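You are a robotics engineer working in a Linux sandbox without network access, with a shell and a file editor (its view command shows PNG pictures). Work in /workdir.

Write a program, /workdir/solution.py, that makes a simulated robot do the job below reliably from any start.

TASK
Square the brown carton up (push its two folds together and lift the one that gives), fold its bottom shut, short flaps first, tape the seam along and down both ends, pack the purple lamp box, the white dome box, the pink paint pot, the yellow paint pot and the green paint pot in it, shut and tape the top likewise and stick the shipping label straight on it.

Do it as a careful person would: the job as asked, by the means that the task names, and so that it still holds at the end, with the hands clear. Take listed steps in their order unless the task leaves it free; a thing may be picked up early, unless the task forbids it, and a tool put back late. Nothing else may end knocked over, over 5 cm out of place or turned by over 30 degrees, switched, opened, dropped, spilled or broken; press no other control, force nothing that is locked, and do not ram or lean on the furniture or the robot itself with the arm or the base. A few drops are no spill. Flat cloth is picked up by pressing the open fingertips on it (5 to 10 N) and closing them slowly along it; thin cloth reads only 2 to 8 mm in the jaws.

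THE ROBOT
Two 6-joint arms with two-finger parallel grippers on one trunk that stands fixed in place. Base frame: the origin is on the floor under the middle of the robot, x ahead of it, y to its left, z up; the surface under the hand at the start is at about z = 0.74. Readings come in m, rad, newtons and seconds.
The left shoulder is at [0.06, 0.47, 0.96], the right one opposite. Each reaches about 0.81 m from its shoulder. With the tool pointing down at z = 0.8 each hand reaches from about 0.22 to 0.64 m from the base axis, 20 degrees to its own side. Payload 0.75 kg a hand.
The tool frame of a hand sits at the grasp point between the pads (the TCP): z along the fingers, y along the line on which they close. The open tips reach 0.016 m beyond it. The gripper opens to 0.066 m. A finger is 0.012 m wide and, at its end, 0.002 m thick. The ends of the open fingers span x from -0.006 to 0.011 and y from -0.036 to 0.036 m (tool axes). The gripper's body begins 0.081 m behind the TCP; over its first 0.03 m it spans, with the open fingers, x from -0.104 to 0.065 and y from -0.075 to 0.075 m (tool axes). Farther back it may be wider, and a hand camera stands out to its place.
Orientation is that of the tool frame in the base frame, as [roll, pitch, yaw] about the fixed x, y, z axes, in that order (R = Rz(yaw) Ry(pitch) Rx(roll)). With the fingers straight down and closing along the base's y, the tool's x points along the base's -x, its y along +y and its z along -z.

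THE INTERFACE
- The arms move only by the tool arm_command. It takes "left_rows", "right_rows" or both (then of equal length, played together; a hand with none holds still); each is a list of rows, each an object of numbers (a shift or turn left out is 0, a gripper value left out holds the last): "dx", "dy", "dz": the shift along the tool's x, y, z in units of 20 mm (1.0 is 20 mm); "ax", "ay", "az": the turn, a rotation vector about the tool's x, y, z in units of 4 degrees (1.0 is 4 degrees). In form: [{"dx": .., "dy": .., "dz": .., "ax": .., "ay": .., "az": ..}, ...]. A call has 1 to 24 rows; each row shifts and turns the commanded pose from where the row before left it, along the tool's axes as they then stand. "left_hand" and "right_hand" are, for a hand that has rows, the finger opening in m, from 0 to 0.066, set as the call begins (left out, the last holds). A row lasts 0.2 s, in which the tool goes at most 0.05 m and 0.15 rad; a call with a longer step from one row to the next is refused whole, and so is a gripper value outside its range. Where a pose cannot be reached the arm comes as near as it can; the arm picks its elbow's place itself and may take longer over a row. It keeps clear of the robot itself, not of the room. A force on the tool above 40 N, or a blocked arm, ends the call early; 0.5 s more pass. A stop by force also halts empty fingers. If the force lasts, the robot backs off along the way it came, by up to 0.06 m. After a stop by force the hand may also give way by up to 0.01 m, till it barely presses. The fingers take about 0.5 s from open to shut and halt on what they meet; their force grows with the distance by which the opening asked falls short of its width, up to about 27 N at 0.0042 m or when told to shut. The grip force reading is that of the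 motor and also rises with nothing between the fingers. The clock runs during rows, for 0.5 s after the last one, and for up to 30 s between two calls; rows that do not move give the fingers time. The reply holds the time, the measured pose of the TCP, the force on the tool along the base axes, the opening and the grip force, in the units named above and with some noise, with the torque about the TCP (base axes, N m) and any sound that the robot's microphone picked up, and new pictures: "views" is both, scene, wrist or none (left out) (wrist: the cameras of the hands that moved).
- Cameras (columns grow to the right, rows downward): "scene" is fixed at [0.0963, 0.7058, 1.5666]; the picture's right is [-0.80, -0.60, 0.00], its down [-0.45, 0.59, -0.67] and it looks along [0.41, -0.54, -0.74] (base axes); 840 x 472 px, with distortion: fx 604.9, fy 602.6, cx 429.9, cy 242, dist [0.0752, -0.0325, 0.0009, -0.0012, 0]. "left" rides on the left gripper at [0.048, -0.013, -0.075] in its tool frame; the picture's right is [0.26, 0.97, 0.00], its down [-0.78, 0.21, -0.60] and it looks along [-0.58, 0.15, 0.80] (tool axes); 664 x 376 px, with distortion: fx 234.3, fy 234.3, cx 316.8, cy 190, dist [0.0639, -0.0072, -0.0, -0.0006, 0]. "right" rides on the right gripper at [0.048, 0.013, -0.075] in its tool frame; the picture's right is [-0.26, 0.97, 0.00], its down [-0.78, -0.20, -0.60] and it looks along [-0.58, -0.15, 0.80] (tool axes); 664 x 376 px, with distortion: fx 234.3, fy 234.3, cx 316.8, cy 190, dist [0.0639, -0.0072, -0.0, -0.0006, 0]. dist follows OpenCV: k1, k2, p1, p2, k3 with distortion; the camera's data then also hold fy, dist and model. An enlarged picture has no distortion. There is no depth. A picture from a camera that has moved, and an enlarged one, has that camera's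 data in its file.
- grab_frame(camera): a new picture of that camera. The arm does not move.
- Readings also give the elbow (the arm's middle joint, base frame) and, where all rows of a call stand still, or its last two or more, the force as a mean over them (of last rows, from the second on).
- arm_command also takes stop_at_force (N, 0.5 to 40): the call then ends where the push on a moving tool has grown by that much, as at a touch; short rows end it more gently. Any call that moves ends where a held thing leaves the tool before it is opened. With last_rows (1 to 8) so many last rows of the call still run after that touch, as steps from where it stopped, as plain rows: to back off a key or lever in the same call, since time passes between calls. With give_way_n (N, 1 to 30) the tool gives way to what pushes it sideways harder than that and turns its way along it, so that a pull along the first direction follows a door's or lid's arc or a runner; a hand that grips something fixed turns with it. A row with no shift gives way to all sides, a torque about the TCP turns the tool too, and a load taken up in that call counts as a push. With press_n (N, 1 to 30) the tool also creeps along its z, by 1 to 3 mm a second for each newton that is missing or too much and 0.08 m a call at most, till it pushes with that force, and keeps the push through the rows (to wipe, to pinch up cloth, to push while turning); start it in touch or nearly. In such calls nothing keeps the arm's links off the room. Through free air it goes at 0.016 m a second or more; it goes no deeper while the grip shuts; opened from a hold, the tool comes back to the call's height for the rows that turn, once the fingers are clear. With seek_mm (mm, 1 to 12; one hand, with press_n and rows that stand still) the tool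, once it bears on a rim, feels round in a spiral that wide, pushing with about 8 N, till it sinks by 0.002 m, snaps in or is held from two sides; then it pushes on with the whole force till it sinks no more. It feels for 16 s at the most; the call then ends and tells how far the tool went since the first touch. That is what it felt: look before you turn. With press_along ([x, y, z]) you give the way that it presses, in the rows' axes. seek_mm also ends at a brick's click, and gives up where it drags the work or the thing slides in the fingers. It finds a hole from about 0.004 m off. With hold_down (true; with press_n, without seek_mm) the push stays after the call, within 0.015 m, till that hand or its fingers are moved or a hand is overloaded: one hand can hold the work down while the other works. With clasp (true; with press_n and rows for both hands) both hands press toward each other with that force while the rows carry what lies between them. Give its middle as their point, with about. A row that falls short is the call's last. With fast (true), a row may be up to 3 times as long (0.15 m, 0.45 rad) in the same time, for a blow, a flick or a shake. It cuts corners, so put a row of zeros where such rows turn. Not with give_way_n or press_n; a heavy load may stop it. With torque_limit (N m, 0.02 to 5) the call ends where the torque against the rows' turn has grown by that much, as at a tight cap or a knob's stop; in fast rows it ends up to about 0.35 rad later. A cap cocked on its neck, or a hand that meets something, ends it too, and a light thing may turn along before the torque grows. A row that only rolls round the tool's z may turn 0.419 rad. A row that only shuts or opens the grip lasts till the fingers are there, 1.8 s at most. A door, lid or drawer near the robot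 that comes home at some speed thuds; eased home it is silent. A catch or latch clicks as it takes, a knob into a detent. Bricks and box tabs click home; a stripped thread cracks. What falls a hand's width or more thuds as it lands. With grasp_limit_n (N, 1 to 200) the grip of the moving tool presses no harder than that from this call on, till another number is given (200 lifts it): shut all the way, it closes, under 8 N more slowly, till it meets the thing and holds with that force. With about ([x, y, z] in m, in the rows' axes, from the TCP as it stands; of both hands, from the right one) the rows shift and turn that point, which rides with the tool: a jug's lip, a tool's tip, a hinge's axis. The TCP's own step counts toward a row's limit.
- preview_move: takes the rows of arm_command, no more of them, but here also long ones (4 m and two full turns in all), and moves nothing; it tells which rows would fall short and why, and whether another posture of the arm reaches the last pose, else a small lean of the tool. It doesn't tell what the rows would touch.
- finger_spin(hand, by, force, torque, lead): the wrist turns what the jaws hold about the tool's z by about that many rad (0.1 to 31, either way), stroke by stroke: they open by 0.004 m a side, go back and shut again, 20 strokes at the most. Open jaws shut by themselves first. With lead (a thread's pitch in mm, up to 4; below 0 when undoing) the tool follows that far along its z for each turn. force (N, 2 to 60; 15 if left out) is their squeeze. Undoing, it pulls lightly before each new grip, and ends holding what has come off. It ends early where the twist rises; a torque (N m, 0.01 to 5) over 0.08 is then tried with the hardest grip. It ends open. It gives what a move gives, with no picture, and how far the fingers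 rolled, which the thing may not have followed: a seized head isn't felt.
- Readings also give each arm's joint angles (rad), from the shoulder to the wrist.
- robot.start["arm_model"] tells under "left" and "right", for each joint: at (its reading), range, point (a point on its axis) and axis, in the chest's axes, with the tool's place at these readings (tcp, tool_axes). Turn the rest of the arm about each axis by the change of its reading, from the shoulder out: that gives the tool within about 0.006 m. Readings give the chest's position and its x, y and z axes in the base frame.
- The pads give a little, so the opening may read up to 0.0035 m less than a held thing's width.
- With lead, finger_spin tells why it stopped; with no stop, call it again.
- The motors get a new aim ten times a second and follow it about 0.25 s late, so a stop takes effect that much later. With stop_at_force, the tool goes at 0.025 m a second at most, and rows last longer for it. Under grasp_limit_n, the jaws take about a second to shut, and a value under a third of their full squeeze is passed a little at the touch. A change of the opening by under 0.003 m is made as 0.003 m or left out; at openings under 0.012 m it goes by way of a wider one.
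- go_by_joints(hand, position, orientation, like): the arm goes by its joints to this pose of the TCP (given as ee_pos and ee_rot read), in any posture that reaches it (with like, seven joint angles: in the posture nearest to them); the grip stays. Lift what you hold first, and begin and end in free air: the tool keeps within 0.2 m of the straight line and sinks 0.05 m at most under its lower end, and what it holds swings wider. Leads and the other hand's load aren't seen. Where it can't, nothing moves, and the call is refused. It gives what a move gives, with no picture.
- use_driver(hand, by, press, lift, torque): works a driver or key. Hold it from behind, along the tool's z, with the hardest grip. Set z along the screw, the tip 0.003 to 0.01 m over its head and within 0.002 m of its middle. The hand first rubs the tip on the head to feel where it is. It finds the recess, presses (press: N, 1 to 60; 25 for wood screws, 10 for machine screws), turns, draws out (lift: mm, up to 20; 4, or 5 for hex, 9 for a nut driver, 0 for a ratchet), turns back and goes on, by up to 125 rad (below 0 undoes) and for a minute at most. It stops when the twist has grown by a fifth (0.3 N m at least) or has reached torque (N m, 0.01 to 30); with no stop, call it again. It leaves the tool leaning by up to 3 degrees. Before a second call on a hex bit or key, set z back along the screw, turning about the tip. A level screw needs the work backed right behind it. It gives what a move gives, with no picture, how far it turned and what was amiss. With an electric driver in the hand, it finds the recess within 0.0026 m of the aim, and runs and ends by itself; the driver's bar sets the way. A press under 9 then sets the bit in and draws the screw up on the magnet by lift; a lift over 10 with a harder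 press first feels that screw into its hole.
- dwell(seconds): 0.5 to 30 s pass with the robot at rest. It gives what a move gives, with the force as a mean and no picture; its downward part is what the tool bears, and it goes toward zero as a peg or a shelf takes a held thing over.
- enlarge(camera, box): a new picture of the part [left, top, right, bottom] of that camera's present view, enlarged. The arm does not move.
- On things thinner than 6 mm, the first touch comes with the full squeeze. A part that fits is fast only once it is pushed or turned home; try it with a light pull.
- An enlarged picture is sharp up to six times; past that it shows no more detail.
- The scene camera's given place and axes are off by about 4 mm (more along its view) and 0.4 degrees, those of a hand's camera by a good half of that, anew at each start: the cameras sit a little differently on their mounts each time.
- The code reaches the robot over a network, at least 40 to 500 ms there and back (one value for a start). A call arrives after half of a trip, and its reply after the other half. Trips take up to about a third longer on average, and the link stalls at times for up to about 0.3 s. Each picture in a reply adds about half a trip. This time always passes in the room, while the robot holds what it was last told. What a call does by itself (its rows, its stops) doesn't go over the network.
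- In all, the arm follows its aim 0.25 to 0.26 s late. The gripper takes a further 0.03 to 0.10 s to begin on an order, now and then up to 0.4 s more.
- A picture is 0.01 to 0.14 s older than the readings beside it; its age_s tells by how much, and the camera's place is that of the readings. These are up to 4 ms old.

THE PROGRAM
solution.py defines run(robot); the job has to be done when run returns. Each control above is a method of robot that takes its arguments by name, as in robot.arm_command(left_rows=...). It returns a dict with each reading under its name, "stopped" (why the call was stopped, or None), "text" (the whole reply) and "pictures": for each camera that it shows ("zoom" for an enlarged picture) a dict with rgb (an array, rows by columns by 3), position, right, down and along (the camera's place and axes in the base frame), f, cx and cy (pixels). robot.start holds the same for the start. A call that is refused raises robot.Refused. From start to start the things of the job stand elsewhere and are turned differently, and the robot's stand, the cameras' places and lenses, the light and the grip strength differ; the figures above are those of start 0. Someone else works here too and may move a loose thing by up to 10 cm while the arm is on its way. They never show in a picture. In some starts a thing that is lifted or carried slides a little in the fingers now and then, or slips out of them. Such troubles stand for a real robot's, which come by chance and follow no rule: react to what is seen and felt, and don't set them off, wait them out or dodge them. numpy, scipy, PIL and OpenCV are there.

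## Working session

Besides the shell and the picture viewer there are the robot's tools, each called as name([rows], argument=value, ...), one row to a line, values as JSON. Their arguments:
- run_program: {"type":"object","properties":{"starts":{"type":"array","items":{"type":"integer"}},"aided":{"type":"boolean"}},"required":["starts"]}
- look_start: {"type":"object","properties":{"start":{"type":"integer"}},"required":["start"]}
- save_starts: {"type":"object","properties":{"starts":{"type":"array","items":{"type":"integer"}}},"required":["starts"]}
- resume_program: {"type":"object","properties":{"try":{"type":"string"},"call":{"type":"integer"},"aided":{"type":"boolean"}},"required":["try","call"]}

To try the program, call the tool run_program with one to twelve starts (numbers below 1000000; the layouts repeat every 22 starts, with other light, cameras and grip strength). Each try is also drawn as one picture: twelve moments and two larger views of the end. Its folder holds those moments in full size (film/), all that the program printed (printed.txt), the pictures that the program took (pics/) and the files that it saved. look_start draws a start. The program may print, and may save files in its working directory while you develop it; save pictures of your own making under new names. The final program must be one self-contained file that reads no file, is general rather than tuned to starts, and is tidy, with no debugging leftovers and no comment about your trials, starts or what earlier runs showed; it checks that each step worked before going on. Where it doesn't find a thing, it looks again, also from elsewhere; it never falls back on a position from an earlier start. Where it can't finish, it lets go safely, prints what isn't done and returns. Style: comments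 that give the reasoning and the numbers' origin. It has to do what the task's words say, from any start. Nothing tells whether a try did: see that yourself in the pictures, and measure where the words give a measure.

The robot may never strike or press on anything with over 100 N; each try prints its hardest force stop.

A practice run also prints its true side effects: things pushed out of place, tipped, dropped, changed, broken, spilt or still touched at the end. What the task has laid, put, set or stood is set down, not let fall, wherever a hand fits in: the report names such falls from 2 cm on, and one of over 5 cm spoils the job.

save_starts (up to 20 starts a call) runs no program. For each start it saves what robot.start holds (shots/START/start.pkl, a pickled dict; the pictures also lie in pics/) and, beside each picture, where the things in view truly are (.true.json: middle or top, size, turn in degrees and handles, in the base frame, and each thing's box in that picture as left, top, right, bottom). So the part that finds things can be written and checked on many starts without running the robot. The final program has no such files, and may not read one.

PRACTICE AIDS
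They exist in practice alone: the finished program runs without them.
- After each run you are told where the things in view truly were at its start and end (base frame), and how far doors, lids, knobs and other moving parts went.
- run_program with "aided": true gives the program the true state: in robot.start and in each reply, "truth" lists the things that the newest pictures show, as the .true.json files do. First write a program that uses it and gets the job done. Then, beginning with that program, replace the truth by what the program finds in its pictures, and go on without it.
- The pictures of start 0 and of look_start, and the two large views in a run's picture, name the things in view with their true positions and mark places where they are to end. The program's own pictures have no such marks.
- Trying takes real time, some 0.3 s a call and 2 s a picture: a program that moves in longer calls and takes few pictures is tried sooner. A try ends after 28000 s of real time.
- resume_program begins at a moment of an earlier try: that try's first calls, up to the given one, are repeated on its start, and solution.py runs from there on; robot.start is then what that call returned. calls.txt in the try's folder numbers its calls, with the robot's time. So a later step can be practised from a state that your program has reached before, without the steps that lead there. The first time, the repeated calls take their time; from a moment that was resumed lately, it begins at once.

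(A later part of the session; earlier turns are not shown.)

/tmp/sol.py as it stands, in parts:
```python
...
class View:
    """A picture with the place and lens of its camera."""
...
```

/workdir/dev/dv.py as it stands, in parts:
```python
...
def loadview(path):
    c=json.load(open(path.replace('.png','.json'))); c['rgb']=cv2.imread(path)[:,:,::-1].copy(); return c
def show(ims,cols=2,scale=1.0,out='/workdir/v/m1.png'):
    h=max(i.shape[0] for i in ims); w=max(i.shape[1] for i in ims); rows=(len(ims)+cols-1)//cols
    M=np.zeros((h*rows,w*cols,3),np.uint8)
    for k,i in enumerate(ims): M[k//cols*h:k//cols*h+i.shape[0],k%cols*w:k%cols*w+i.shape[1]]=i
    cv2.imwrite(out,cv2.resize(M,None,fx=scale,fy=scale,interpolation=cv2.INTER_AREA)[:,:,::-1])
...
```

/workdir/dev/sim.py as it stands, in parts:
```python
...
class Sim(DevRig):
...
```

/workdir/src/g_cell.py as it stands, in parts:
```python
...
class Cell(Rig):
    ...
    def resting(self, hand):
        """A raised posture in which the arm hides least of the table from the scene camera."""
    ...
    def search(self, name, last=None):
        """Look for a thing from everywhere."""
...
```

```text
start 74: the program ran to its end; ended at 1591 s after 555 calls; force stops 0; side effects: none; picture: runs/101_start74/film.png
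truly, at the start (base frame, m): brown carton middle [0.397, 0.065, 0.742], turned -82.0 degrees; purple lamp box middle [0.324, -0.292, 0.756], turned 105.0 degrees; brown carton inside top [0.353, 0.059, 0.828], turned -82.0 degrees; white dome box middle [0.456, -0.517, 0.76], turned -38.0 degrees; pink paint pot middle [0.429, 0.338, 0.76], turned -90.0 degrees; yellow paint pot middle [0.479, 0.42, 0.76], turned -90.0 degrees; green paint pot middle [0.34, 0.269, 0.76], turned 149.0 degrees; shipping label middle [0.545, 0.238, 0.815], turned -84.0 degrees; brown carton back bottom flap middle [0.327, -0.116, 0.752], turned to 0.0 degrees (shut 90.0, open 0.0); brown carton left wall middle [0.392, 0.099, 0.749], turned to 2.0 degrees (shut 90.0, open 0.0); brown carton front bottom flap middle [0.304, 0.052, 0.742], turned to 0.0 degrees (shut 90.0, open 0.0); brown carton back wall middle [0.42, -0.104, 0.752], turned to 178.0 degrees (shut 90.0, open 0.0); brown carton left bottom flap middle [0.303, 0.087, 0.749], turned to 0.0 degrees (shut 90.0, open 0.0); brown carton left top flap middle [0.481, 0.111, 0.749], turned to 0.0 degrees (shut 90.0, open 0.0); label feeder middle [0.571, 0.241, 0.777], turned -84.0 degrees; brown carton front top flap middle [0.49, 0.077, 0.742], turned to 0.0 degrees (shut 90.0, open 0.0)
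truly, at the end (base frame, m): brown carton middle [0.448, 0.062, 0.792], turned -42.0 degrees; shipping label middle [0.359, -0.035, 0.845], turned -132.0 degrees; label feeder middle [0.571, 0.241, 0.777], turned -84.0 degrees; brown carton left top flap middle [0.334, 0.05, 0.835], turned to 94.9 degrees (shut 90.0, open 0.0)
truly, parts that move: brown carton back bottom flap turns from 90 (shut) to 0 (open) degrees: 0 at the start, -2.4 to 90.4 on the way, 90 at the end; brown carton left wall turns from 90 (shut) to 0 (open) degrees: 2 at the start, 2 to 94.3 on the way, 88.6 at the end; brown carton front bottom flap turns from 90 (shut) to 0 (open) degrees: 0 at the start, 0 to 90.4 on the way, 90 at the end; brown carton back wall turns from 90 (shut) to 0 (open) degrees: 178 at the start, 45 to 178 on the way, 91.4 at the end; brown carton left bottom flap turns from 90 (shut) to 0 (open) degrees: 0 at the start, 0 to 153.5 on the way, 89.7 at the end; brown carton left top flap turns from 90 (shut) to 0 (open) degrees: 0 at the start, 0 to 156 on the way, 94.9 at the end; brown carton front top flap turns from 90 (shut) to 0 (open) degrees: 0 at the start, -75.8 to 90.5 on the way, 90.3 at the end; brown carton back top flap turns from 90 (shut) to 0 (open) degrees: 0 at the start, -72.1 to 90.5 on the way, 90.2 at the end
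The carton is packed, taped and labelled.

start 75: the program ran to its end; ended at 787 s after 292 calls; force stops 0; side effects: none; picture: runs/101_start75/film.png
truly, at the start (base frame, m): purple lamp box middle [0.344, -0.387, 0.756], turned -90.0 degrees; brown carton inside top [0.426, -0.03, 0.828], turned -85.0 degrees; white dome box middle [0.392, -0.649, 0.76], turned -106.0 degrees; pink paint pot middle [0.347, 0.178, 0.76], turned 170.0 degrees; yellow paint pot middle [0.308, 0.322, 0.76], turned -103.0 degrees; green paint pot middle [0.52, 0.418, 0.76], turned -148.0 degrees; shipping label middle [0.5, 0.211, 0.815], turned -119.0 degrees; brown carton back bottom flap middle [0.391, -0.204, 0.752], turned to 0.0 degrees (shut 90.0, open 0.0); brown carton front bottom flap middle [0.377, -0.034, 0.742], turned to 0.0 degrees (shut 90.0, open 0.0); brown carton back wall middle [0.485, -0.196, 0.752], turned to 178.0 degrees (shut 90.0, open 0.0); brown carton left bottom flap middle [0.378, 0.001, 0.749], turned to 0.0 degrees (shut 90.0, open 0.0); brown carton left wall middle [0.468, 0.009, 0.749], turned to 2.0 degrees (shut 90.0, open 0.0); brown carton back top flap middle [0.578, -0.188, 0.752], turned to 0.0 degrees (shut 90.0, open 0.0); label feeder middle [0.523, 0.199, 0.777], turned -119.0 degrees; brown carton front top flap middle [0.564, -0.019, 0.742], turned to 0.0 degrees (shut 90.0, open 0.0); brown carton left top flap middle [0.557, 0.016, 0.749], turned to 0.0 degrees (shut 90.0, open 0.0)
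truly, at the end (base frame, m): brown carton middle [0.453, 0.056, 0.792], turned -42.0 degrees; purple lamp box middle [0.333, -0.468, 0.756], turned -89.0 degrees; white dome box middle [0.392, -0.649, 0.76], turned -106.0 degrees; pink paint pot middle [0.417, 0.336, 0.76], turned -169.0 degrees; yellow paint pot middle [0.308, 0.322, 0.76], turned -103.0 degrees; green paint pot middle [0.52, 0.418, 0.76], turned -148.0 degrees; shipping label middle [0.5, 0.211, 0.815], turned -119.0 degrees; brown carton left top flap middle [0.306, 0.071, 0.882], turned to 6.2 degrees (shut 90.0, open 0.0); label feeder middle [0.523, 0.199, 0.777], turned -119.0 degrees; brown carton front top flap middle [0.452, 0.055, 0.886], turned to 1.2 degrees (shut 90.0, open 0.0)
truly, parts that move: brown carton back bottom flap turns from 90 (shut) to 0 (open) degrees: 0 at the start, -2.4 to 90.4 on the way, 90 at the end; brown carton front bottom flap turns from 90 (shut) to 0 (open) degrees: 0 at the start, 0 to 90.4 on the way, 90.2 at the end; brown carton back wall turns from 90 (shut) to 0 (open) degrees: 178 at the start, 45 to 178 on the way, 88.4 at the end; brown carton left bottom flap turns from 90 (shut) to 0 (open) degrees: 0 at the start, 0 to 153 on the way, 91.5 at the end; brown carton left wall turns from 90 (shut) to 0 (open) degrees: 2 at the start, 2 to 135 on the way, 91.6 at the end; brown carton back top flap turns from 90 (shut) to 0 (open) degrees: 0 at the start, -2.6 to 0.7 on the way, -0 at the end; brown carton front top flap turns from 90 (shut) to 0 (open) degrees: 0 at the start, 0 to 3.2 on the way, 1.2 at the end; brown carton left top flap turns from 90 (shut) to 0 (open) degrees: 0 at the start, 0 to 22.4 on the way, 6.2 at the end
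Trouble: the pink was moved.
Trouble: the left hand finds no room.
Trouble: the left hand finds no room.
Trouble: the left hand finds no room.
Trouble: the left hand finds no room.
Trouble: the left hand finds no room.
Trouble: the left hand finds no room.
Trouble: the left hand finds no room.
Stopped, as the step failed each time. Not done: spread its long flaps, pack the lamp box, pack the dome box, pack the pink pot, pack the yellow pot, pack the green pot, move the goods clear of the flaps, fold the short top flaps, fold the long top flaps, tape the top, stick the label on.

start 76: the program ran to its end; ended at 1487 s after 572 calls; force stops 0; side effects: none; picture: runs/101_start76/film.png
truly, at the start (base frame, m): brown carton middle [0.48, 0.035, 0.742], turned -90.0 degrees; purple lamp box middle [0.365, -0.36, 0.756], turned -86.0 degrees; brown carton inside top [0.435, 0.035, 0.828], turned -90.0 degrees; white dome box middle [0.378, -0.571, 0.76], turned 178.0 degrees; pink paint pot middle [0.357, 0.311, 0.76], turned 0.0 degrees; yellow paint pot middle [0.469, 0.304, 0.76], turned 65.0 degrees; green paint pot middle [0.479, 0.437, 0.76], turned 76.0 degrees; shipping label middle [0.555, 0.29, 0.815], turned -90.0 degrees; brown carton back bottom flap middle [0.386, -0.135, 0.752], turned to 0.0 degrees (shut 90.0, open 0.0); brown carton back wall middle [0.48, -0.135, 0.752], turned to 178.0 degrees (shut 90.0, open 0.0); brown carton front bottom flap middle [0.386, 0.035, 0.742], turned to 0.0 degrees (shut 90.0, open 0.0); brown carton left bottom flap middle [0.39, 0.07, 0.749], turned to 0.0 degrees (shut 90.0, open 0.0); brown carton left wall middle [0.48, 0.07, 0.749], turned to 2.0 degrees (shut 90.0, open 0.0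); brown carton back top flap middle [0.574, -0.135, 0.752], turned to 0.0 degrees (shut 90.0, open 0.0); brown carton front top flap middle [0.574, 0.035, 0.742], turned to 0.0 degrees (shut 90.0, open 0.0); brown carton left top flap middle [0.57, 0.07, 0.749], turned to 0.0 degrees (shut 90.0, open 0.0)
truly, at the end (base frame, m): brown carton middle [0.484, 0.062, 0.792], turned -42.0 degrees; shipping label middle [0.401, -0.031, 0.845], turned -131.0 degrees; red tape gun middle [0.557, -0.39, 0.769], turned 12.0 degrees; brown carton back top flap middle [0.401, -0.039, 0.843], turned to 90.2 degrees (shut 90.0, open 0.0); brown carton right top flap middle [0.486, -0.058, 0.836], turned to 94.7 degrees (shut 90.0, open 0.0); brown carton back wall middle [0.372, -0.071, 0.792], turned to 92.3 degrees (shut 90.0, open 0.0)
truly, parts that move: brown carton back bottom flap turns from 90 (shut) to 0 (open) degrees: 0 at the start, -2.4 to 90.4 on the way, 90 at the end; brown carton back wall turns from 90 (shut) to 0 (open) degrees: 178 at the start, 45 to 178 on the way, 92.3 at the end; brown carton front bottom flap turns from 90 (shut) to 0 (open) degrees: 0 at the start, 0 to 90.4 on the way, 90 at the end; brown carton left bottom flap turns from 90 (shut) to 0 (open) degrees: 0 at the start, 0 to 153.3 on the way, 89.7 at the end; brown carton left wall turns from 90 (shut) to 0 (open) degrees: 2 at the start, 2 to 135 on the way, 87.7 at the end; brown carton back top flap turns from 90 (shut) to 0 (open) degrees: 0 at the start, -71.3 to 90.4 on the way, 90.2 at the end; brown carton front top flap turns from 90 (shut) to 0 (open) degrees: 0 at the start, -72.6 to 90.4 on the way, 90.2 at the end; brown carton left top flap turns from 90 (shut)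 to 0 (open) degrees: 0 at the start, 0 to 156.5 on the way, 95.5 at the end
The carton is packed, taped and labelled.

start 77: the program ran to its end; ended at 1440 s after 570 calls; force stops 0; side effects: none; picture: runs/101_start77/film.png
truly, at the start (base frame, m): brown carton middle [0.48, 0.085, 0.742], turned -90.0 degrees; purple lamp box middle [0.445, -0.481, 0.756], turned 147.0 degrees; brown carton inside top [0.435, 0.085, 0.828], turned -90.0 degrees; white dome box middle [0.313, -0.424, 0.76], turned 169.0 degrees; pink paint pot middle [0.404, 0.252, 0.76], turned 4.0 degrees; yellow paint pot middle [0.43, 0.347, 0.76], turned -136.0 degrees; green paint pot middle [0.457, 0.494, 0.76], turned -67.0 degrees; shipping label middle [0.555, 0.34, 0.815], turned -90.0 degrees; brown carton back bottom flap middle [0.386, -0.085, 0.752], turned to 0.0 degrees (shut 90.0, open 0.0); brown carton back wall middle [0.48, -0.085, 0.752], turned to 178.0 degrees (shut 90.0, open 0.0); brown carton front bottom flap middle [0.386, 0.085, 0.742], turned to 0.0 degrees (shut 90.0, open 0.0); brown carton left bottom flap middle [0.39, 0.12, 0.749], turned to 0.0 degrees (shut 90.0, open 0.0); brown carton left wall middle [0.48, 0.12, 0.749], turned to 2.0 degrees (shut 90.0, open 0.0); brown carton back top flap middle [0.574, -0.085, 0.752], turned to 0.0 degrees (shut 90.0, open 0.0); brown carton front top flap middle [0.574, 0.085, 0.742], turned to 0.0 degrees (shut 90.0, open 0.0); label feeder middle [0.581, 0.34, 0.777], turned -90.0 degrees
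truly, at the end (base frame, m): brown carton middle [0.445, 0.059, 0.792], turned -42.0 degrees; shipping label middle [0.358, -0.034, 0.845], turned -131.0 degrees; red tape gun middle [0.555, -0.339, 0.769], turned 12.0 degrees; brown carton right top flap middle [0.446, -0.06, 0.835], turned to 94.8 degrees (shut 90.0, open 0.0); brown carton back top flap middle [0.36, -0.04, 0.843], turned to 90.2 degrees (shut 90.0, open 0.0)
truly, parts that move: brown carton back bottom flap turns from 90 (shut) to 0 (open) degrees: 0 at the start, -2.5 to 90.4 on the way, 90 at the end; brown carton back wall turns from 90 (shut) to 0 (open) degrees: 178 at the start, 45 to 178 on the way, 91 at the end; brown carton front bottom flap turns from 90 (shut) to 0 (open) degrees: 0 at the start, 0 to 90.4 on the way, 90 at the end; brown carton left bottom flap turns from 90 (shut) to 0 (open) degrees: 0 at the start, 0 to 153.1 on the way, 89.7 at the end; brown carton left wall turns from 90 (shut) to 0 (open) degrees: 2 at the start, 2 to 135 on the way, 88.9 at the end; brown carton back top flap turns from 90 (shut) to 0 (open) degrees: 0 at the start, -71.7 to 90.5 on the way, 90.2 at the end; brown carton front top flap turns from 90 (shut) to 0 (open) degrees: 0 at the start, -72.6 to 90.5 on the way, 90.4 at the end; brown carton left top flap turns from 90 (shut) to 0 (open) degrees: 0 at the start, 0 to 156.3 on the way, 95.3 at the end
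Trouble: the dome is not in the right hand as it should be.
The carton is packed, taped and labelled.

start 80: the program ran to its end; ended at 1118 s after 444 calls; force stops 0; side effects: none; picture: runs/101_start80/film.png
truly, at the start (base frame, m): brown carton middle [0.461, -0.016, 0.742], turned -74.0 degrees; purple lamp box middle [0.374, -0.372, 0.756], turned 80.0 degrees; brown carton inside top [0.419, -0.029, 0.828], turned -74.0 degrees; white dome box middle [0.411, -0.52, 0.76], turned -127.0 degrees; pink paint pot middle [0.545, 0.371, 0.76], turned 33.0 degrees; yellow paint pot middle [0.477, 0.191, 0.76], turned -132.0 degrees; green paint pot middle [0.487, 0.466, 0.76], turned 47.0 degrees; shipping label middle [0.595, 0.208, 0.815], turned -90.0 degrees; brown carton front bottom flap middle [0.371, -0.042, 0.742], turned to 0.0 degrees (shut 90.0, open 0.0); brown carton left bottom flap middle [0.365, -0.007, 0.749], turned to 0.0 degrees (shut 90.0, open 0.0); brown carton back bottom flap middle [0.419, -0.205, 0.752], turned to 0.0 degrees (shut 90.0, open 0.0); brown carton left wall middle [0.451, 0.018, 0.749], turned to 2.0 degrees (shut 90.0, open 0.0); brown carton right bottom flap middle [0.432, -0.238, 0.745], turned to -0.0 degrees (shut 90.0, open 0.0); brown carton back wall middle [0.509, -0.179, 0.752], turned to 178.0 degrees (shut 90.0, open 0.0); brown carton right wall middle [0.519, -0.213, 0.745], turned to 2.0 degrees (shut 90.0, open 0.0); brown carton left top flap middle [0.538, 0.043, 0.749], turned to 0.0 degrees (shut 90.0, open 0.0)
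truly, at the end (base frame, m): brown carton middle [0.475, 0.05, 0.792], turned -45.0 degrees; purple lamp box middle [0.457, -0.012, 0.763], turned 45.0 degrees; brown carton inside top [0.414, -0.011, 0.748], turned -45.0 degrees; white dome box middle [0.441, 0.045, 0.766], turned -135.0 degrees; pink paint pot middle [0.392, -0.07, 0.766], turned -86.0 degrees; yellow paint pot middle [0.41, 0.005, 0.765], turned 110.0 degrees; green paint pot middle [0.371, -0.021, 0.766], turned 90.0 degrees; shipping label middle [0.595, 0.208, 0.815], turned -90.0 degrees; brown carton front top flap middle [0.496, 0.071, 0.875], turned to -42.7 degrees (shut 90.0, open 0.0); brown carton left top flap middle [0.356, 0.045, 0.834], turned to 96.2 degrees (shut 90.0, open 0.0); brown carton left wall middle [0.326, 0.075, 0.792], turned to 91.2 degrees (shut 90.0, open 0.0)
truly, parts that move: brown carton front bottom flap turns from 90 (shut) to 0 (open) degrees: 0 at the start, 0 to 90.4 on the way, 90.1 at the end; brown carton left bottom flap turns from 90 (shut) to 0 (open) degrees: 0 at the start, 0 to 153.2 on the way, 89.7 at the end; brown carton back bottom flap turns from 90 (shut) to 0 (open) degrees: 0 at the start, -2.4 to 90.4 on the way, 90 at the end; brown carton left wall turns from 90 (shut) to 0 (open) degrees: 2 at the start, 2 to 94.3 on the way, 91.2 at the end; brown carton right bottom flap turns from 90 (shut) to 0 (open) degrees: -0 at the start, -0 to 152.4 on the way, 89.7 at the end; brown carton back wall turns from 90 (shut) to 0 (open) degrees: 178 at the start, 45 to 178 on the way, 88.8 at the end; brown carton right wall turns from 90 (shut) to 0 (open) degrees: 2 at the start, 2 to 135 on the way, 91.2 at the end; brown carton left top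 flap turns from 90 (shut) to 0 (open) degrees: 0 at the start, 0 to 157.5 on the way, 96.2 at the end
Trouble: the left hand finds no room.
Trouble: the left hand finds no room.
Trouble: the left hand finds no room.
Trouble: the left hand finds no room.
Trouble: the left hand finds no room.
Trouble: the left hand finds no room.
Trouble: the left hand finds no room.
Stopped, as the step failed each time. Not done: fold the long top flaps, tape the top, stick the label on.
```

View /workdir/runs/101_start60/film.png

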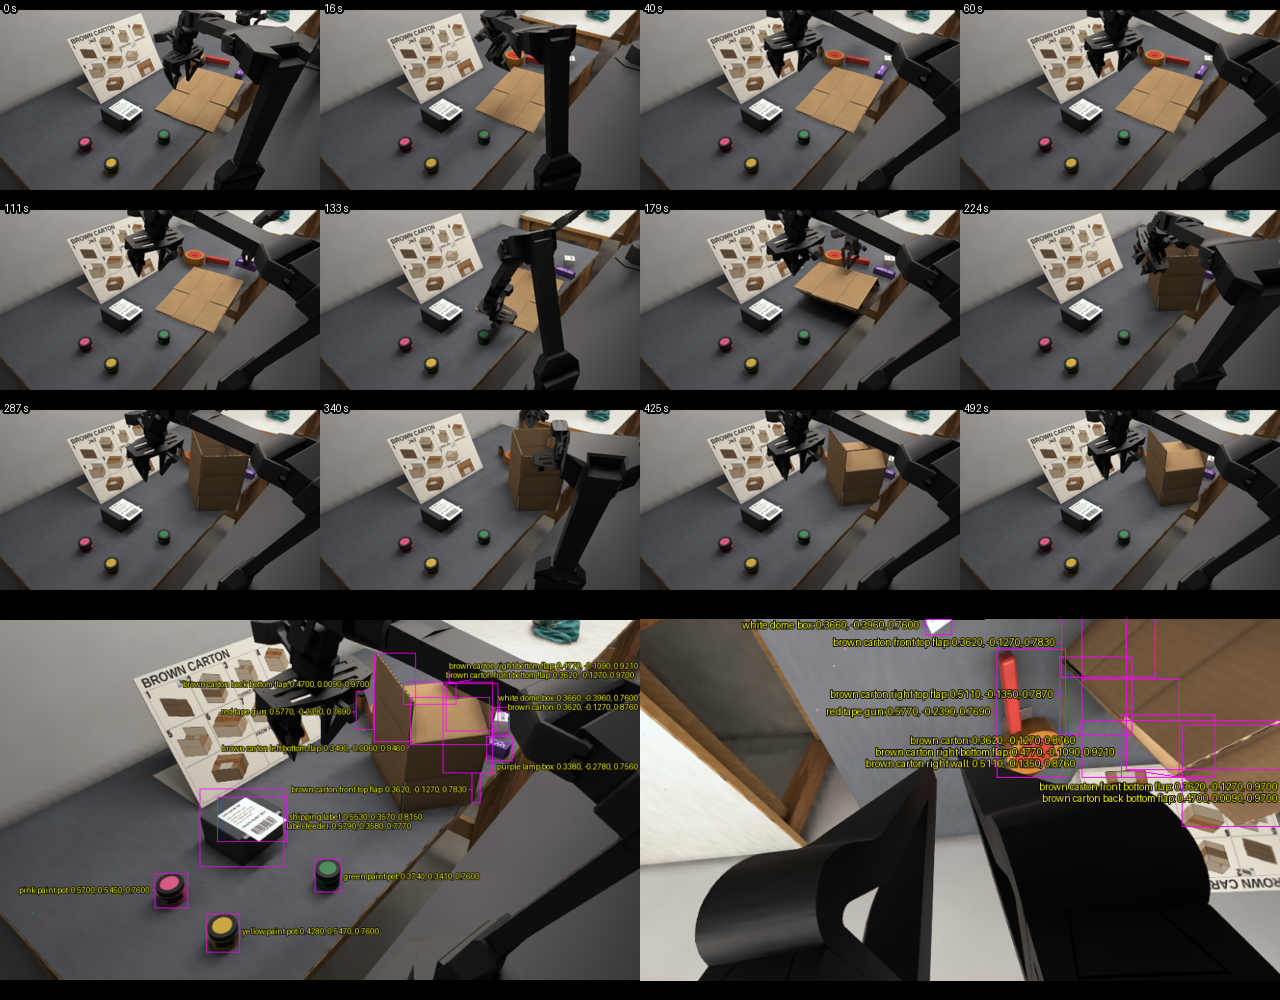

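```bash
cd /workdir; ls runs/101_start60 runs/101_start60/pics | head -150 | tr '\n' ' '; echo; sed -n 85,190p runs/101_start60/calls.txt | cut -c1-120; cat src/e_plan.py
```

```text
runs/101_start60: calls.txt film film.png pics printed.txt solution.py  runs/101_start60/pics: 000_left.json 000_left.png 000_right.json 000_right.png 000_scene.json 000_scene.png 004_scene.json 004_scene.png 005_zoom.json 005_zoom.png 006_zoom.json 006_zoom.png 007_zoom.json 007_zoom.png 008_left.json 008_left.png 009_left.json 009_left.png 011_left.json 011_left.png 012_left.json 012_left.png 014_left.json 014_left.png 015_left.json 015_left.png 017_left.json 017_left.png 018_left.json 018_left.png 021_right.json 021_right.png 023_right.json 023_right.png 024_right.json 024_right.png 026_right.json 026_right.png 027_right.json 027_right.png 029_right.json 029_right.png 030_right.json 030_right.png 032_right.json 032_right.png 035_zoom.json 035_zoom.png 037_zoom.json 037_zoom.png 038_zoom.json 038_zoom.png 041_right.json 041_right.png 048_right.json 048_right.png 065_zoom.json 065_zoom.png 090_zoom.json 090_zoom.png 091_zoom.json 091_zoom.png 092_zoom.json 092_zoom.png 093_zoom.json 093_zoom.png 097_zoom.json 097_zoom.png 107_zoom.json 107_zoom.png 108_zoom.json 108_zoom.png 109_zoom.json 109_zoom.png 116_zoom.json 116_zoom.png 127_zoom.json 127_zoom.png 128_zoom.json 128_zoom.png 129_zoom.json 129_zoom.png 133_zoom.json 133_zoom.png 141_zoom.json 141_zoom.png 142_zoom.json 142_zoom.png 143_zoom.json 143_zoom.png 147_zoom.json 147_zoom.png 155_zoom.json 155_zoom.png 156_zoom.json 156_zoom.png 157_zoom.json 157_zoom.png 160_zoom.json 160_zoom.png 168_zoom.json 168_zoom.png 169_zoom.json 169_zoom.png 170_zoom.json 170_zoom.png 174_zoom.json 174_zoom.png 182_zoom.json 182_zoom.png 183_zoom.json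 183_zoom.png 184_zoom.json 184_zoom.png 187_zoom.json 187_zoom.png 202_zoom.json 202_zoom.png 203_zoom.json 203_zoom.png 204_zoom.json 204_zoom.png 207_zoom.json 207_zoom.png 
85 213.0 s enlarge
86 213.8 s enlarge
87 213.9 s enlarge
88 223.8 s arm_command
89 227.6 s arm_command
90 230.7 s arm_command
91 233.6 s arm_command
92 234.8 s arm_command
93 234.8 s enlarge
94 241.9 s arm_command
95 243.7 s arm_command
96 245.1 s arm_command
97 246.8 s arm_command
98 250.6 s arm_command
99 254.4 s arm_command
100 257.4 s arm_command
101 260.4 s arm_command
102 260.4 s enlarge
103 261.2 s enlarge
104 261.3 s enlarge
105 269.7 s arm_command
106 272.6 s arm_command
107 272.7 s enlarge
108 279.8 s arm_command
109 281.6 s arm_command
110 282.7 s arm_command
111 284.5 s arm_command
112 287.1 s arm_command
113 290.1 s arm_command
114 290.1 s enlarge
115 290.8 s enlarge
116 290.9 s enlarge
117 299.4 s arm_command
118 302.4 s arm_command
119 302.4 s enlarge
120 309.5 s arm_command
121 311.4 s arm_command
122 312.6 s arm_command
123 314.4 s arm_command
124 316.8 s arm_command
125 319.8 s arm_command
126 319.8 s enlarge
127 320.5 s enlarge
128 320.6 s enlarge
129 329.0 s arm_command
130 332.1 s arm_command
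131 332.1 s enlarge
132 339.5 s arm_command
133 341.3 s arm_command
134 342.6 s arm_command
135 344.4 s arm_command
136 346.9 s arm_command
137 349.9 s arm_command
138 350.0 s enlarge
139 350.7 s enlarge
140 350.8 s enlarge
141 359.5 s arm_command
142 362.6 s arm_command
143 362.6 s enlarge
144 370.1 s arm_command
145 371.8 s arm_command
146 373.0 s arm_command
147 374.8 s arm_command
148 377.2 s arm_command
149 380.1 s arm_command
150 380.2 s enlarge
151 380.9 s enlarge
152 381.0 s enlarge
153 389.5 s arm_command
154 392.5 s arm_command
155 392.6 s enlarge
156 403.2 s arm_command
157 408.2 s arm_command
158 409.9 s arm_command
159 410.6 s go_by_joints
160 411.4 s go_by_joints
161 412.8 s arm_command
162 414.6 s arm_command
163 415.9 s arm_command
164 417.7 s arm_command
165 418.9 s arm_command
166 422.7 s arm_command
167 425.4 s arm_command
168 425.5 s enlarge
169 426.4 s enlarge
170 426.5 s enlarge
171 435.1 s arm_command
172 438.2 s arm_command
173 438.3 s enlarge
174 450.4 s arm_command
175 455.5 s arm_command
176 457.1 s arm_command
177 472.6 s dwell
178 476.7 s arm_command
179 480.8 s arm_command
180 482.2 s arm_command
181 483.9 s arm_command
182 485.1 s arm_command
183 487.1 s arm_command
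184 490.1 s arm_command
185 492.5 s arm_command


# --------------------------------------------------------------- clearance
# The robot keeps clear of nothing in the room, so every motion is first tried on a model in which
# the arms and the things are sets of boxes.

def block(x, y, z, pose=Pose(), name=""):
    """A box from its ranges, in mm, along the axes of a frame."""
    ranges = np.array([x, y, z]) / 1000
    return Slab(pose * Pose(ranges.mean(1)), (ranges[:, 1] - ranges[:, 0]) / 2, name)


# Measured on pictures of the arms. The links are numbered as links() returns them.
BODY = [(0, block((-35, 35), (-50, 50), (0, 300))), (0, block((-25, 90), (-50, 50), (265, 335))),
        (1, block((-28, 28), (-50, 50), (-30, 60))), (1, block((-22, 22), (-24, 24), (60, 200))),
        (2, block((-30, 30), (-42, 42), (-110, 25))),
        (3, block((-42, 42), (-42, 42), (-232, -145))), (3, block((-38, 27), (-38, 38), (-145, -100))),
        (3, block((-19, 21), (-77, 77), (-105, -72))),           # the fingers' rail
        (3, block((-112, -60), (-27, 27), (-142, -93))), (3, block((-62, -35), (-18, 18), (-150, -110))),
        (3, block((20, 63), (-26, 26), (-95, -68)))]             # the two cameras and their stalk
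# A finger in slices from its tip back: the range along the tool's x, the thickness, the range along z.
FINGER = [((-2, 11), 3, (11, 16)), ((-4, 12), 6, (3, 11)), ((-8, 15), 10, (-7, 3)), ((-12, 18), 14, (-18, -7)),
          ((-16, 21), 19, (-30, -18)), ((-21, 25), 25, (-45, -30)), ((-27, 29), 33, (-72, -45))]
ROOM = [block((190, 1200), (-900, 900), (600, 740), name="table"),
        block((-300, 195), (-700, 700), (600, 832), name="platform")]


class Shape:
    """Boxes through the moments of a motion: centres and axes by moment and box, and half sizes."""

    def __init__(self, p, R, half):
        self.p, self.R, self.half = p, R, half

    @staticmethod
    def of(*moments):
        return Shape(np.array([[s.pose.p for s in slabs] for slabs in moments]),
                     np.array([[s.pose.R for s in slabs] for slabs in moments]),
                     np.array([s.half for s in moments[0]]))

    @staticmethod
    def arm(hand, q, opening, load=(), tips=0):
        """An arm with what it carries, less the first `tips` slices of its fingers."""
        parts = BODY + [(3, slab) for slab in load]
        for x, thick, z in FINGER[tips:]:
            parts += [(3, block(x, sorted((k * opening * 500, k * (opening * 500 + thick))), z)) for k in (-1, 1)]
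        origins, axes = links(hand, np.atleast_2d(q))
        link, local = [i for i, _ in parts], Shape.of([slab for _, slab in parts])
        axes = axes[:, link]
        return Shape(origins[:, link] + (axes @ local.p[0, :, :, None])[..., 0], axes @ local.R, local.half)

    def only(self, boxes):
        return Shape(self.p[:, boxes], self.R[:, boxes], self.half[boxes])

    def during(self, moments):
        return Shape(self.p[moments], self.R[moments], self.half) if len(self.p) > 1 else self

    def gaps(self, other, most=0.05):
        """For each moment the least gap to another shape: below zero where they overlap."""
        count, batch = max(len(self.p), len(other.p)), 1 + 100000 // (len(self.half) * len(other.half))
        if count > batch:             # in batches, to spare memory
            return np.concatenate([self.during(slice(i, i + batch)).gaps(other.during(slice(i, i + batch)), most)
                                   for i in range(0, count, batch)])
        pa, Ra, pb, Rb = (np.broadcast_to(v, (count,) + v.shape[1:]) for v in (self.p, self.R, other.p, other.R))
        # Only pairs whose one box comes near the ball round the other are worked out in full.
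        local = pa[:, None] @ Rb - (pb[:, :, None] @ Rb)
        outside = np.maximum(np.abs(local) - other.half[:, None], 0)
        k, j, i = np.nonzero((outside * outside).sum(-1) < (most + np.linalg.norm(self.half, axis=1)) ** 2)
        a, b = self.half[i], other.half[j]
        M = np.swapaxes(Ra[k, i], 1, 2) @ Rb[k, j]
        t = ((pb[k, j] - pa[k, i])[:, None] @ Ra[k, i])[:, 0]
        A, u, v = np.abs(M), [1, 2, 0], [2, 0, 1]
        # Two boxes are apart by the widest gap along a face's normal or across two edges.
        faces = np.maximum(np.abs(t) - a - (A @ b[..., None])[..., 0],
                           np.abs(t[:, None] @ M)[:, 0] - b - (a[:, None] @ A)[:, 0])
        edges = (np.abs(t[:, v, None] * M[:, u] - t[:, u, None] * M[:, v])
                 - a[:, u, None] * A[:, v] - a[:, v, None] * A[:, u]
                 - b[:, None, u] * A[:, :, v] - b[:, None, v] * A[:, :, u] - 1e-5) / np.sqrt(np.maximum(1 - M * M, 1e-9))
        least = np.full(count, most)
        np.minimum.at(least, k, np.maximum(faces.max(1), edges.max((1, 2))))
        return least


def self_gaps(shape):
    """Gaps between a hand (past its wrist) and its own upper arm."""
    return shape.only(slice(7, None)).gaps(shape.only(slice(0, 3)))


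def between(a, b, step=0.04):
    """Joint angles from a to b, close enough that no part of the arm moves more than about 2 cm."""
    count = int(np.abs((b - a) * [1, 1, 0.8, 0.45, 0.45, 0.3]).max() / step) + 2
    return np.linspace(a, b, count)


def strain(arm, q):
    """A cost for postures near the joints' stops, near full stretch or with the wrist straight."""
    read = q - arm.offset
    room = np.min([(read - JOINT_MIN).min(-1), (JOINT_MAX - read).min(-1),
                   0.5 * (read[..., 2] - 0.25), np.abs(read[..., 4]) + 0.05], axis=0)
    return np.where(room > 0.1, 3 * np.maximum(1 - room / 0.45, 0) ** 2, np.inf)


def crowding(gap, least=0.004, ample=0.022):
    """A cost for coming close to things."""
    return np.where(gap > least, 8 * np.maximum(1 - (gap - least) / (ample - least), 0) ** 2, np.inf)


def all_tracks(arm, poses, cost, price=0.0, near=None):
    """For each run of poses (by candidate and step) its joint track and its cost.

    cost(q, step) prices postures; a run costs its own price and that of its dearest step."""
    q = inverse(arm.hand, poses.p, poses.R)
    count, q = q.shape[1], q.reshape(-1, *q.shape[2:])
    total = strain(arm, q).max(1) + np.resize(price, len(q))
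    total[np.abs(np.diff(q, axis=1)).max((1, 2), initial=0) > 0.9] = np.inf
    if near is not None:
        total += 0.1 * np.nan_to_num(np.linalg.norm(q[:, 0] - near, axis=1))
    crowded = np.zeros(len(q))
    for step in range(q.shape[1]):
        alive = np.nonzero(np.isfinite(total + crowded))[0]
        if len(alive):
            crowded[alive] = np.maximum(crowded[alive], cost(q[alive, step], step))
    # Each run was tried with the wrist bent either way.
    better = np.argmin((total + crowded).reshape(2, count), 0) * count + np.arange(count)
    return q[better], (total + crowded)[better]


def best_track(arm, poses, cost, price=0.0, near=None):
    """The index, joint track and cost of the cheapest of these runs."""
    tracks, costs = all_tracks(arm, poses, cost, price, near)
    best = np.argmin(costs)
    if not np.isfinite(costs[best]):
        raise NoRoom(f"the {arm.hand} hand finds no room")
    return best, tracks[best], costs[best]


def best_chain(arm, stages, keep=2500):
    """The cheapest smooth track that takes one of the poses of each stage, and its dearest step.

    A stage is an array of poses, their prices and a function that prices postures."""
    layers = []
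    for poses, price, cost in stages:
        q = inverse(arm.hand, poses.p, poses.R).reshape(-1, 6)
        own = strain(arm, q) + np.resize(price, len(q))
        alive = np.isfinite(own)
        q, own = q[alive], own[alive] + (cost(q[alive]) if alive.any() else 0)
        kept = np.argsort(own)[:min(keep, np.isfinite(own).sum())]
        if len(kept) == 0:
            raise NoRoom(f"the {arm.hand} hand finds no room")
        q, own, total, source = q[kept], own[kept], own[kept], None
        if layers:
            leap = cdist(q, layers[-1][0], "sqeuclidean")
            ways = layers[-1][2] + np.where((leap < 0.8) & (np.outer(q[:, 4], layers[-1][0][:, 4]) > 0), 6 * leap, np.inf)
            total, source = own + ways.min(1), ways.argmin(1)
        layers.append((q, own, total, source))
    best, track, dearest = np.argmin(layers[-1][2]), [], 0
    if not np.isfinite(layers[-1][2][best]):
        raise NoRoom(f"the {arm.hand} hand finds no smooth way")
    for q, own, _, source in layers[::-1]:
        track.insert(0, q[best])
        dearest, best = max(dearest, own[best]), None if source is None else source[best]
    return np.array(track), dearest


RANDOM = np.random.default_rng(0)


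def route(arm, goal, gaps, plain=True):
    """Joint angles to go by on a clear way to the goal; gaps(q) tells the clearance of postures."""
    start = arm.q
    ends, bends = gaps(np.array([start, goal])), np.sign([arm.bend(start), arm.bend(goal)])

    def completed(stops):
        """Where the wrist has to pass straight, it does so in a leg of its own."""
        way = []
        for a, b in zip([start] + stops, stops + [goal]):
            if arm.bend(a) * arm.bend(b) < 0:
                straight = a + (b - a) * arm.bend(a) / (a[4] - b[4])
                way += [straight + np.eye(6)[4] * 0.25 * np.sign(arm.bend(end)) for end in (a, b)]
            way.append(b)
        return way

    def shortfall(way):
        """How far the way comes within 25 mm of things; near its ends it may be as close as they are."""
        q = np.concatenate([between(a, b) for a, b in zip([start] + way, way)])
        far, clear = [np.abs(q - end).max(1) for end in (start, goal)], gaps(q)
        wanted, least = (np.minimum(most, np.min([gap - 0.002 + slope * d for gap, d in zip(ends, far)], axis=0))
                         for most, slope in ((0.025, 0.06), (0.008, 0.01)))
        return np.max(wanted - clear) + 0.015 * np.any(clear < least - 0.001)

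    def usable(q):
        return arm.slack(q) > 0.1 and (bends * arm.bend(q)).max() > 0.3

    def above(q):
        """No further stop, or one straight above this end of the way."""
        raised = [nearest_posture(arm.hand, forward(arm.hand, q).shifted(Z * up), q) for up in (0.05, 0.1, 0.16)]
        return [[]] + [[up] for up in raised if up is not None and usable(up) and np.abs(up - q).max() < 0.9]

    def detours(spread):
        for shares in [[0.5], [0.15, 0.85]] * 50:
            head, tail = stops[RANDOM.integers(len(stops))]
            a, b = (head or [start])[0], (tail or [goal])[0]
            # Ways round things mostly lead over them, with the upper arm leaning back.
            shift = (RANDOM.normal(size=6) * [0.6, 0.5, 0.6, 0.8, 0.8, 0.5] - [0, 0.5, 0.3, 0, 0, 0]) * spread
            vias = [a + (b - a) * t + shift + RANDOM.normal(size=6) * 0.25 * spread for t in shares]
            if all(map(usable, vias)) and gaps(np.array(vias)).min() > 0.03:
                yield head + vias + tail

    best, stops = (np.inf, None), [(head, tail) for head in above(start) for tail in above(goal)]
    for spread in (0, 0.1, 0.25, 0.4, 0.6, 0.8, 1.0, 0.5, 0.7)[not plain:]:
        if best[0] <= 0 or (best[0] < 0.008 and spread > 0.5):
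            break
        ways = map(completed, detours(spread) if spread else [head + tail for head, tail in stops])
        for way in sorted(ways, key=lambda way: np.linalg.norm(np.diff([start] + way, axis=0), axis=1).sum())[:25]:
            best = min(best, (shortfall(way), way), key=lambda tried: tried[0])
            if best[0] <= 0:
                break
    if best[0] > 0.015:
        raise NoRoom(f"no clear way was found for the {arm.hand} arm")
    log("route", round(best[0], 3), len(best[1])) if best[0] > 0.004 else None
    return best[1]
```

```bash
cd /workdir/dev; cat real.py; python - <<'EOF'
from dv import *
P='/workdir/runs/101_start60/pics/'
ims=[loadview(P+f'{n}_zoom.png')['rgb'] for n in ('107','116','127','133','141','147')]
print([i.shape for i in ims]); print(json.load(open(P+'004_scene.json')))
show([np.clip(255*(i/255)**0.7,0,255).astype(np.uint8) for i in ims],3,0.65)
EOF
```

```text
# like sim, but with the real picture functions
import sys; sys.path.insert(0,'/workdir/dev')
import dv
keep={k:getattr(dv,k) for k in('likeness','contrast','find_thing')}
from sim import *
for k,v in keep.items(): setattr(dv,k,v); globals()[k]=v
def recs(d):
    rec=[]
    with open(d+'/rec.pkl','rb') as f:
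        while True:
            try: rec+=pickle.load(f)
            except EOFError: return rec
def hand_view(g,f,rec):
    hand='left' if 'left' in f else 'right'; c=loadview(f)
    q=min((r[2] for r in rec if r[0]==hand),key=lambda q:np.linalg.norm(as_read(hand,q)((0.048,0.013*SENSE[hand],-0.075))-c['position'])+0.1*np.linalg.norm(as_read(hand,q).R@vec(-0.58,-0.15*SENSE[hand],0.8)-c['along']))
    v=View(c); v.camera=hand; v.read={hand:q}; v.given=as_read(hand,q).inv()*v.given; g.place(v); return v
def states(d): return sorted(glob.glob(d+'/c[0-9]*.pkl'),key=lambda f:int(f.split('/c')[-1][:-4]))
def scene_view(g,f):
    v=View(loadview(f)); v.camera='scene'; g.place(v); return v
[(475, 840, 3), (475, 840, 3), (475, 840, 3), (475, 840, 3), (475, 840, 3), (475, 840, 3)]
{'position': [0.0022, 0.8092, 1.4238], 'right': [-0.773, -0.6344, 0.0], 'down': [-0.406, 0.4946, -0.7685], 'along': [0.4875, -0.594, -0.6399], 'f': 621.1, 'cx': 429.9, 'cy': 242.0, 'fy': 618.8, 'dist': [0.0752, -0.0325, 0.0009, -0.0012, 0], 'model': 'radial', 'age_s': 0.045}
```

View /workdir/v/m1.png

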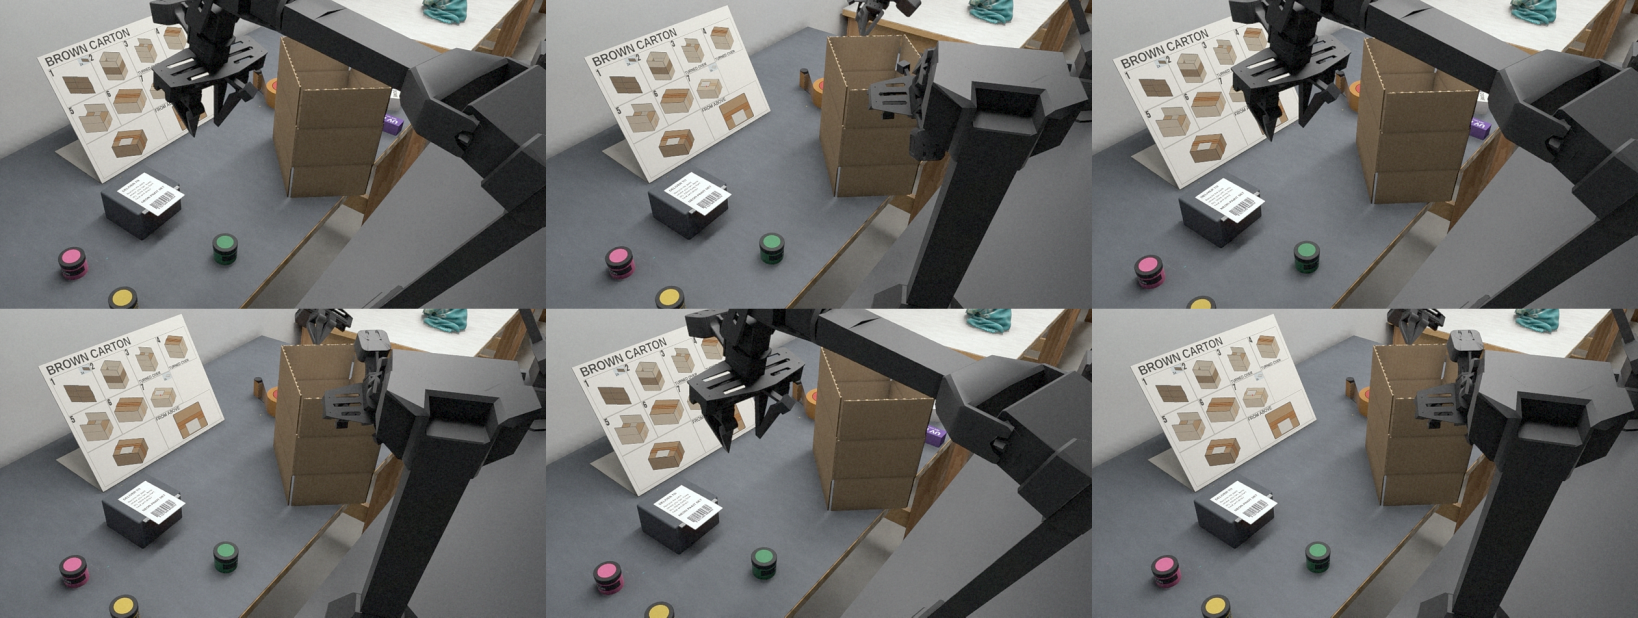

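```bash
cd /workdir/dev; python - <<'EOF'
from sim import *
import re
D={}
for f in glob.glob('/workdir/runs/*_start*/pics/000_scene.json')+glob.glob('/workdir/shots/*/pics/*scene.json'):
    m=re.search(r'(?:start|shots/)(\d+)',f); D.setdefault(int(m.group(1)),json.load(open(f)))
g=Sim(0)
for k in sorted(D):
    c=D[k]; g.scene=View({**c,'rgb':np.zeros((472,840,3),np.uint8)})
    print(k,k%22,c['position'],round(c['f']),np.round(g.resting('left')[:2],2),end=' | ' if k%2==0 else '\n')
pickle.dump(D,open('/workdir/st/eyes.pkl','wb'))
EOF
```

```text
0 0 [0.0963, 0.7058, 1.5666] 605 [-1.4 -0.3] | 1 1 [-0.2491, 0.4181, 1.5162] 640 [ 0.2  -0.55]
2 2 [-0.1078, 0.4144, 1.7022] 477 [-0.6 -0.3] | 3 3 [0.2922, -0.7882, 1.5716] 405 [ 0.2 -0.3]
4 4 [-0.1498, 0.7626, 1.873] 640 [-1.2 -0.8] | 5 5 [-0.1049, 0.6774, 2.0061] 640 [-1.2  -0.55]
6 6 [0.4029, 0.6421, 1.5783] 497 [ 0.2 -0.8] | 7 7 [0.2079, 1.1109, 1.7603] 640 [-1.  -0.8]
8 8 [0.1595, 0.7556, 1.3977] 589 [-1.2 -0.8] | 9 9 [0.2135, 0.7191, 1.4929] 548 [-1.2 -0.3]
10 10 [0.072, -0.8784, 1.9444] 519 [ 0.2 -0.3] | 11 11 [0.2175, -0.7249, 1.5889] 447 [ 0.2 -0.3]
12 12 [0.0999, 0.9184, 1.7561] 640 [-1.4 -0.3] | 13 13 [0.049, 0.5934, 1.6035] 490 [-1.4 -0.3]
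14 14 [0.3708, -0.6828, 1.6631] 357 [ 0.2 -0.3] | 15 15 [0.2944, 0.6433, 1.6326] 498 [-0.8 -0.3]
16 16 [0.3264, 0.9269, 1.3976] 499 [-0.8 -0.8] | 17 17 [0.2233, -0.6117, 1.7855] 419 [ 0.2 -0.3]
18 18 [0.2634, -0.7438, 1.6084] 425 [ 0.2 -0.3] | 19 19 [0.0692, 1.146, 1.707] 640 [-1.4 -0.8]
20 20 [0.2747, -0.6622, 1.5356] 406 [ 0.2 -0.3] | 21 21 [-0.2031, 1.0882, 2.1036] 640 [-1.4 -0.8]
22 0 [0.2587, 0.9948, 1.8363] 640 [-1.2 -0.3] | 23 1 [-0.3102, 0.4426, 1.4152] 640 [ 0.2 -0.3]
24 2 [0.0624, 0.4595, 1.7646] 440 [-0.6 -0.3] | 25 3 [0.2373, -0.7562, 1.5861] 413 [ 0.2 -0.3]
26 4 [0.1076, -0.8432, 1.9096] 577 [ 0.2 -0.3] | 27 5 [-0.349, 0.5956, 1.9216] 640 [-0.  -0.3]
28 6 [0.3313, 0.9642, 1.7252] 640 [-0.6 -0.8] | 29 7 [0.1998, -0.4753, 1.6426] 441 [ 0.2 -0.3]
30 8 [0.273, 0.679, 1.5452] 502 [-1.  -0.3] | 31 9 [0.1165, 0.6809, 1.5024] 569 [-1.4 -0.3]
32 10 [0.1045, -1.051, 1.794] 544 [ 0.2 -0.3] | 33 11 [0.2438, 0.7326, 1.591] 492 [-1.  -0.3]
34 12 [-0.1802, -0.6159, 2.0232] 640 [ 0.2 -0.3] | 35 13 [-0.1234, 0.6028, 1.9692] 640 [-1.2 -0.3]
36 14 [0.3262, -0.7661, 1.5715] 377 [ 0.2 -0.3] | 37 15 [0.3396, 0.6351, 1.6511] 537 [-0.  -0.8]
38 16 [-0.1736, 0.6933, 1.9421] 640 [ 0.2 -0.8] | 39 17 [-0.1835, 0.6995, 1.9462] 640 [-0.   -0.55]
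40 18 [-0.0079, 1.2897, 1.9843] 640 [-1.4 -0.8] | 41 19 [0.2276, 0.803, 1.6206] 459 [-1.2 -0.3]
43 21 [0.1938, 1.0965, 1.6521] 640 [-1.2  -0.55]
44 0 [-0.6782, -1.0523, 1.8352] 640 [ 0.2 -0.3] | 45 1 [0.3352, -0.8589, 1.5619] 370 [ 0.2 -0.3]
46 2 [0.1334, -0.9145, 1.4409] 483 [ 0.2 -0.3] | 47 3 [0.3811, -0.8274, 1.5484] 454 [ 0.2 -0.3]
48 4 [0.2296, -0.7283, 1.5581] 424 [ 0.2 -0.3] | 49 5 [-0.3268, -0.8761, 1.7308] 640 [ 0.2 -0.3]
50 6 [0.4846, 0.7373, 1.4532] 546 [ 0.2 -0.8] | 51 7 [0.3289, 0.9566, 1.4005] 504 [-0.8 -0.8]
52 8 [0.1035, 1.0433, 1.5923] 640 [-1.4  -0.55] | 53 9 [-0.2127, 0.5274, 1.4146] 640 [ 0.2 -0.8]
54 10 [0.159, -0.8382, 2.0039] 503 [ 0.2 -0.3] | 55 11 [0.2928, -0.8303, 1.4821] 423 [ 0.2 -0.3]
57 13 [0.0673, 0.6783, 1.5319] 505 [-1.4 -0.8]
58 14 [0.3656, -0.7088, 1.6387] 363 [ 0.2 -0.3] | 59 15 [-0.2704, 1.2449, 1.8473] 640 [-1.4 -0.8]
60 16 [0.0022, 0.8092, 1.4238] 621 [ 0.2 -0.3] | 61 17 [-0.1721, 1.0093, 1.6746] 640 [-1.4 -0.8]
62 18 [0.2966, -0.736, 1.6254] 449 [ 0.2 -0.3] | 70 4 [0.3047, -0.7332, 1.5734] 416 [ 0.2 -0.3] | 71 5 [0.2573, -0.7924, 1.5627] 476 [ 0.2 -0.3]
72 6 [0.2536, 0.9599, 1.7115] 640 [-1.2 -0.3] | 74 8 [-0.1271, -0.9367, 2.3] 640 [ 0.2 -0.3] | 75 9 [0.0684, -0.6945, 1.6976] 382 [ 0.2 -0.3]
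76 10 [0.2893, 0.7927, 1.4342] 531 [-0.8 -0.8] | 77 11 [0.045, 0.826, 1.9252] 640 [-1.4 -0.3]
80 14 [0.3531, -0.8096, 1.5247] 383 [ 0.2 -0.3] | 
```

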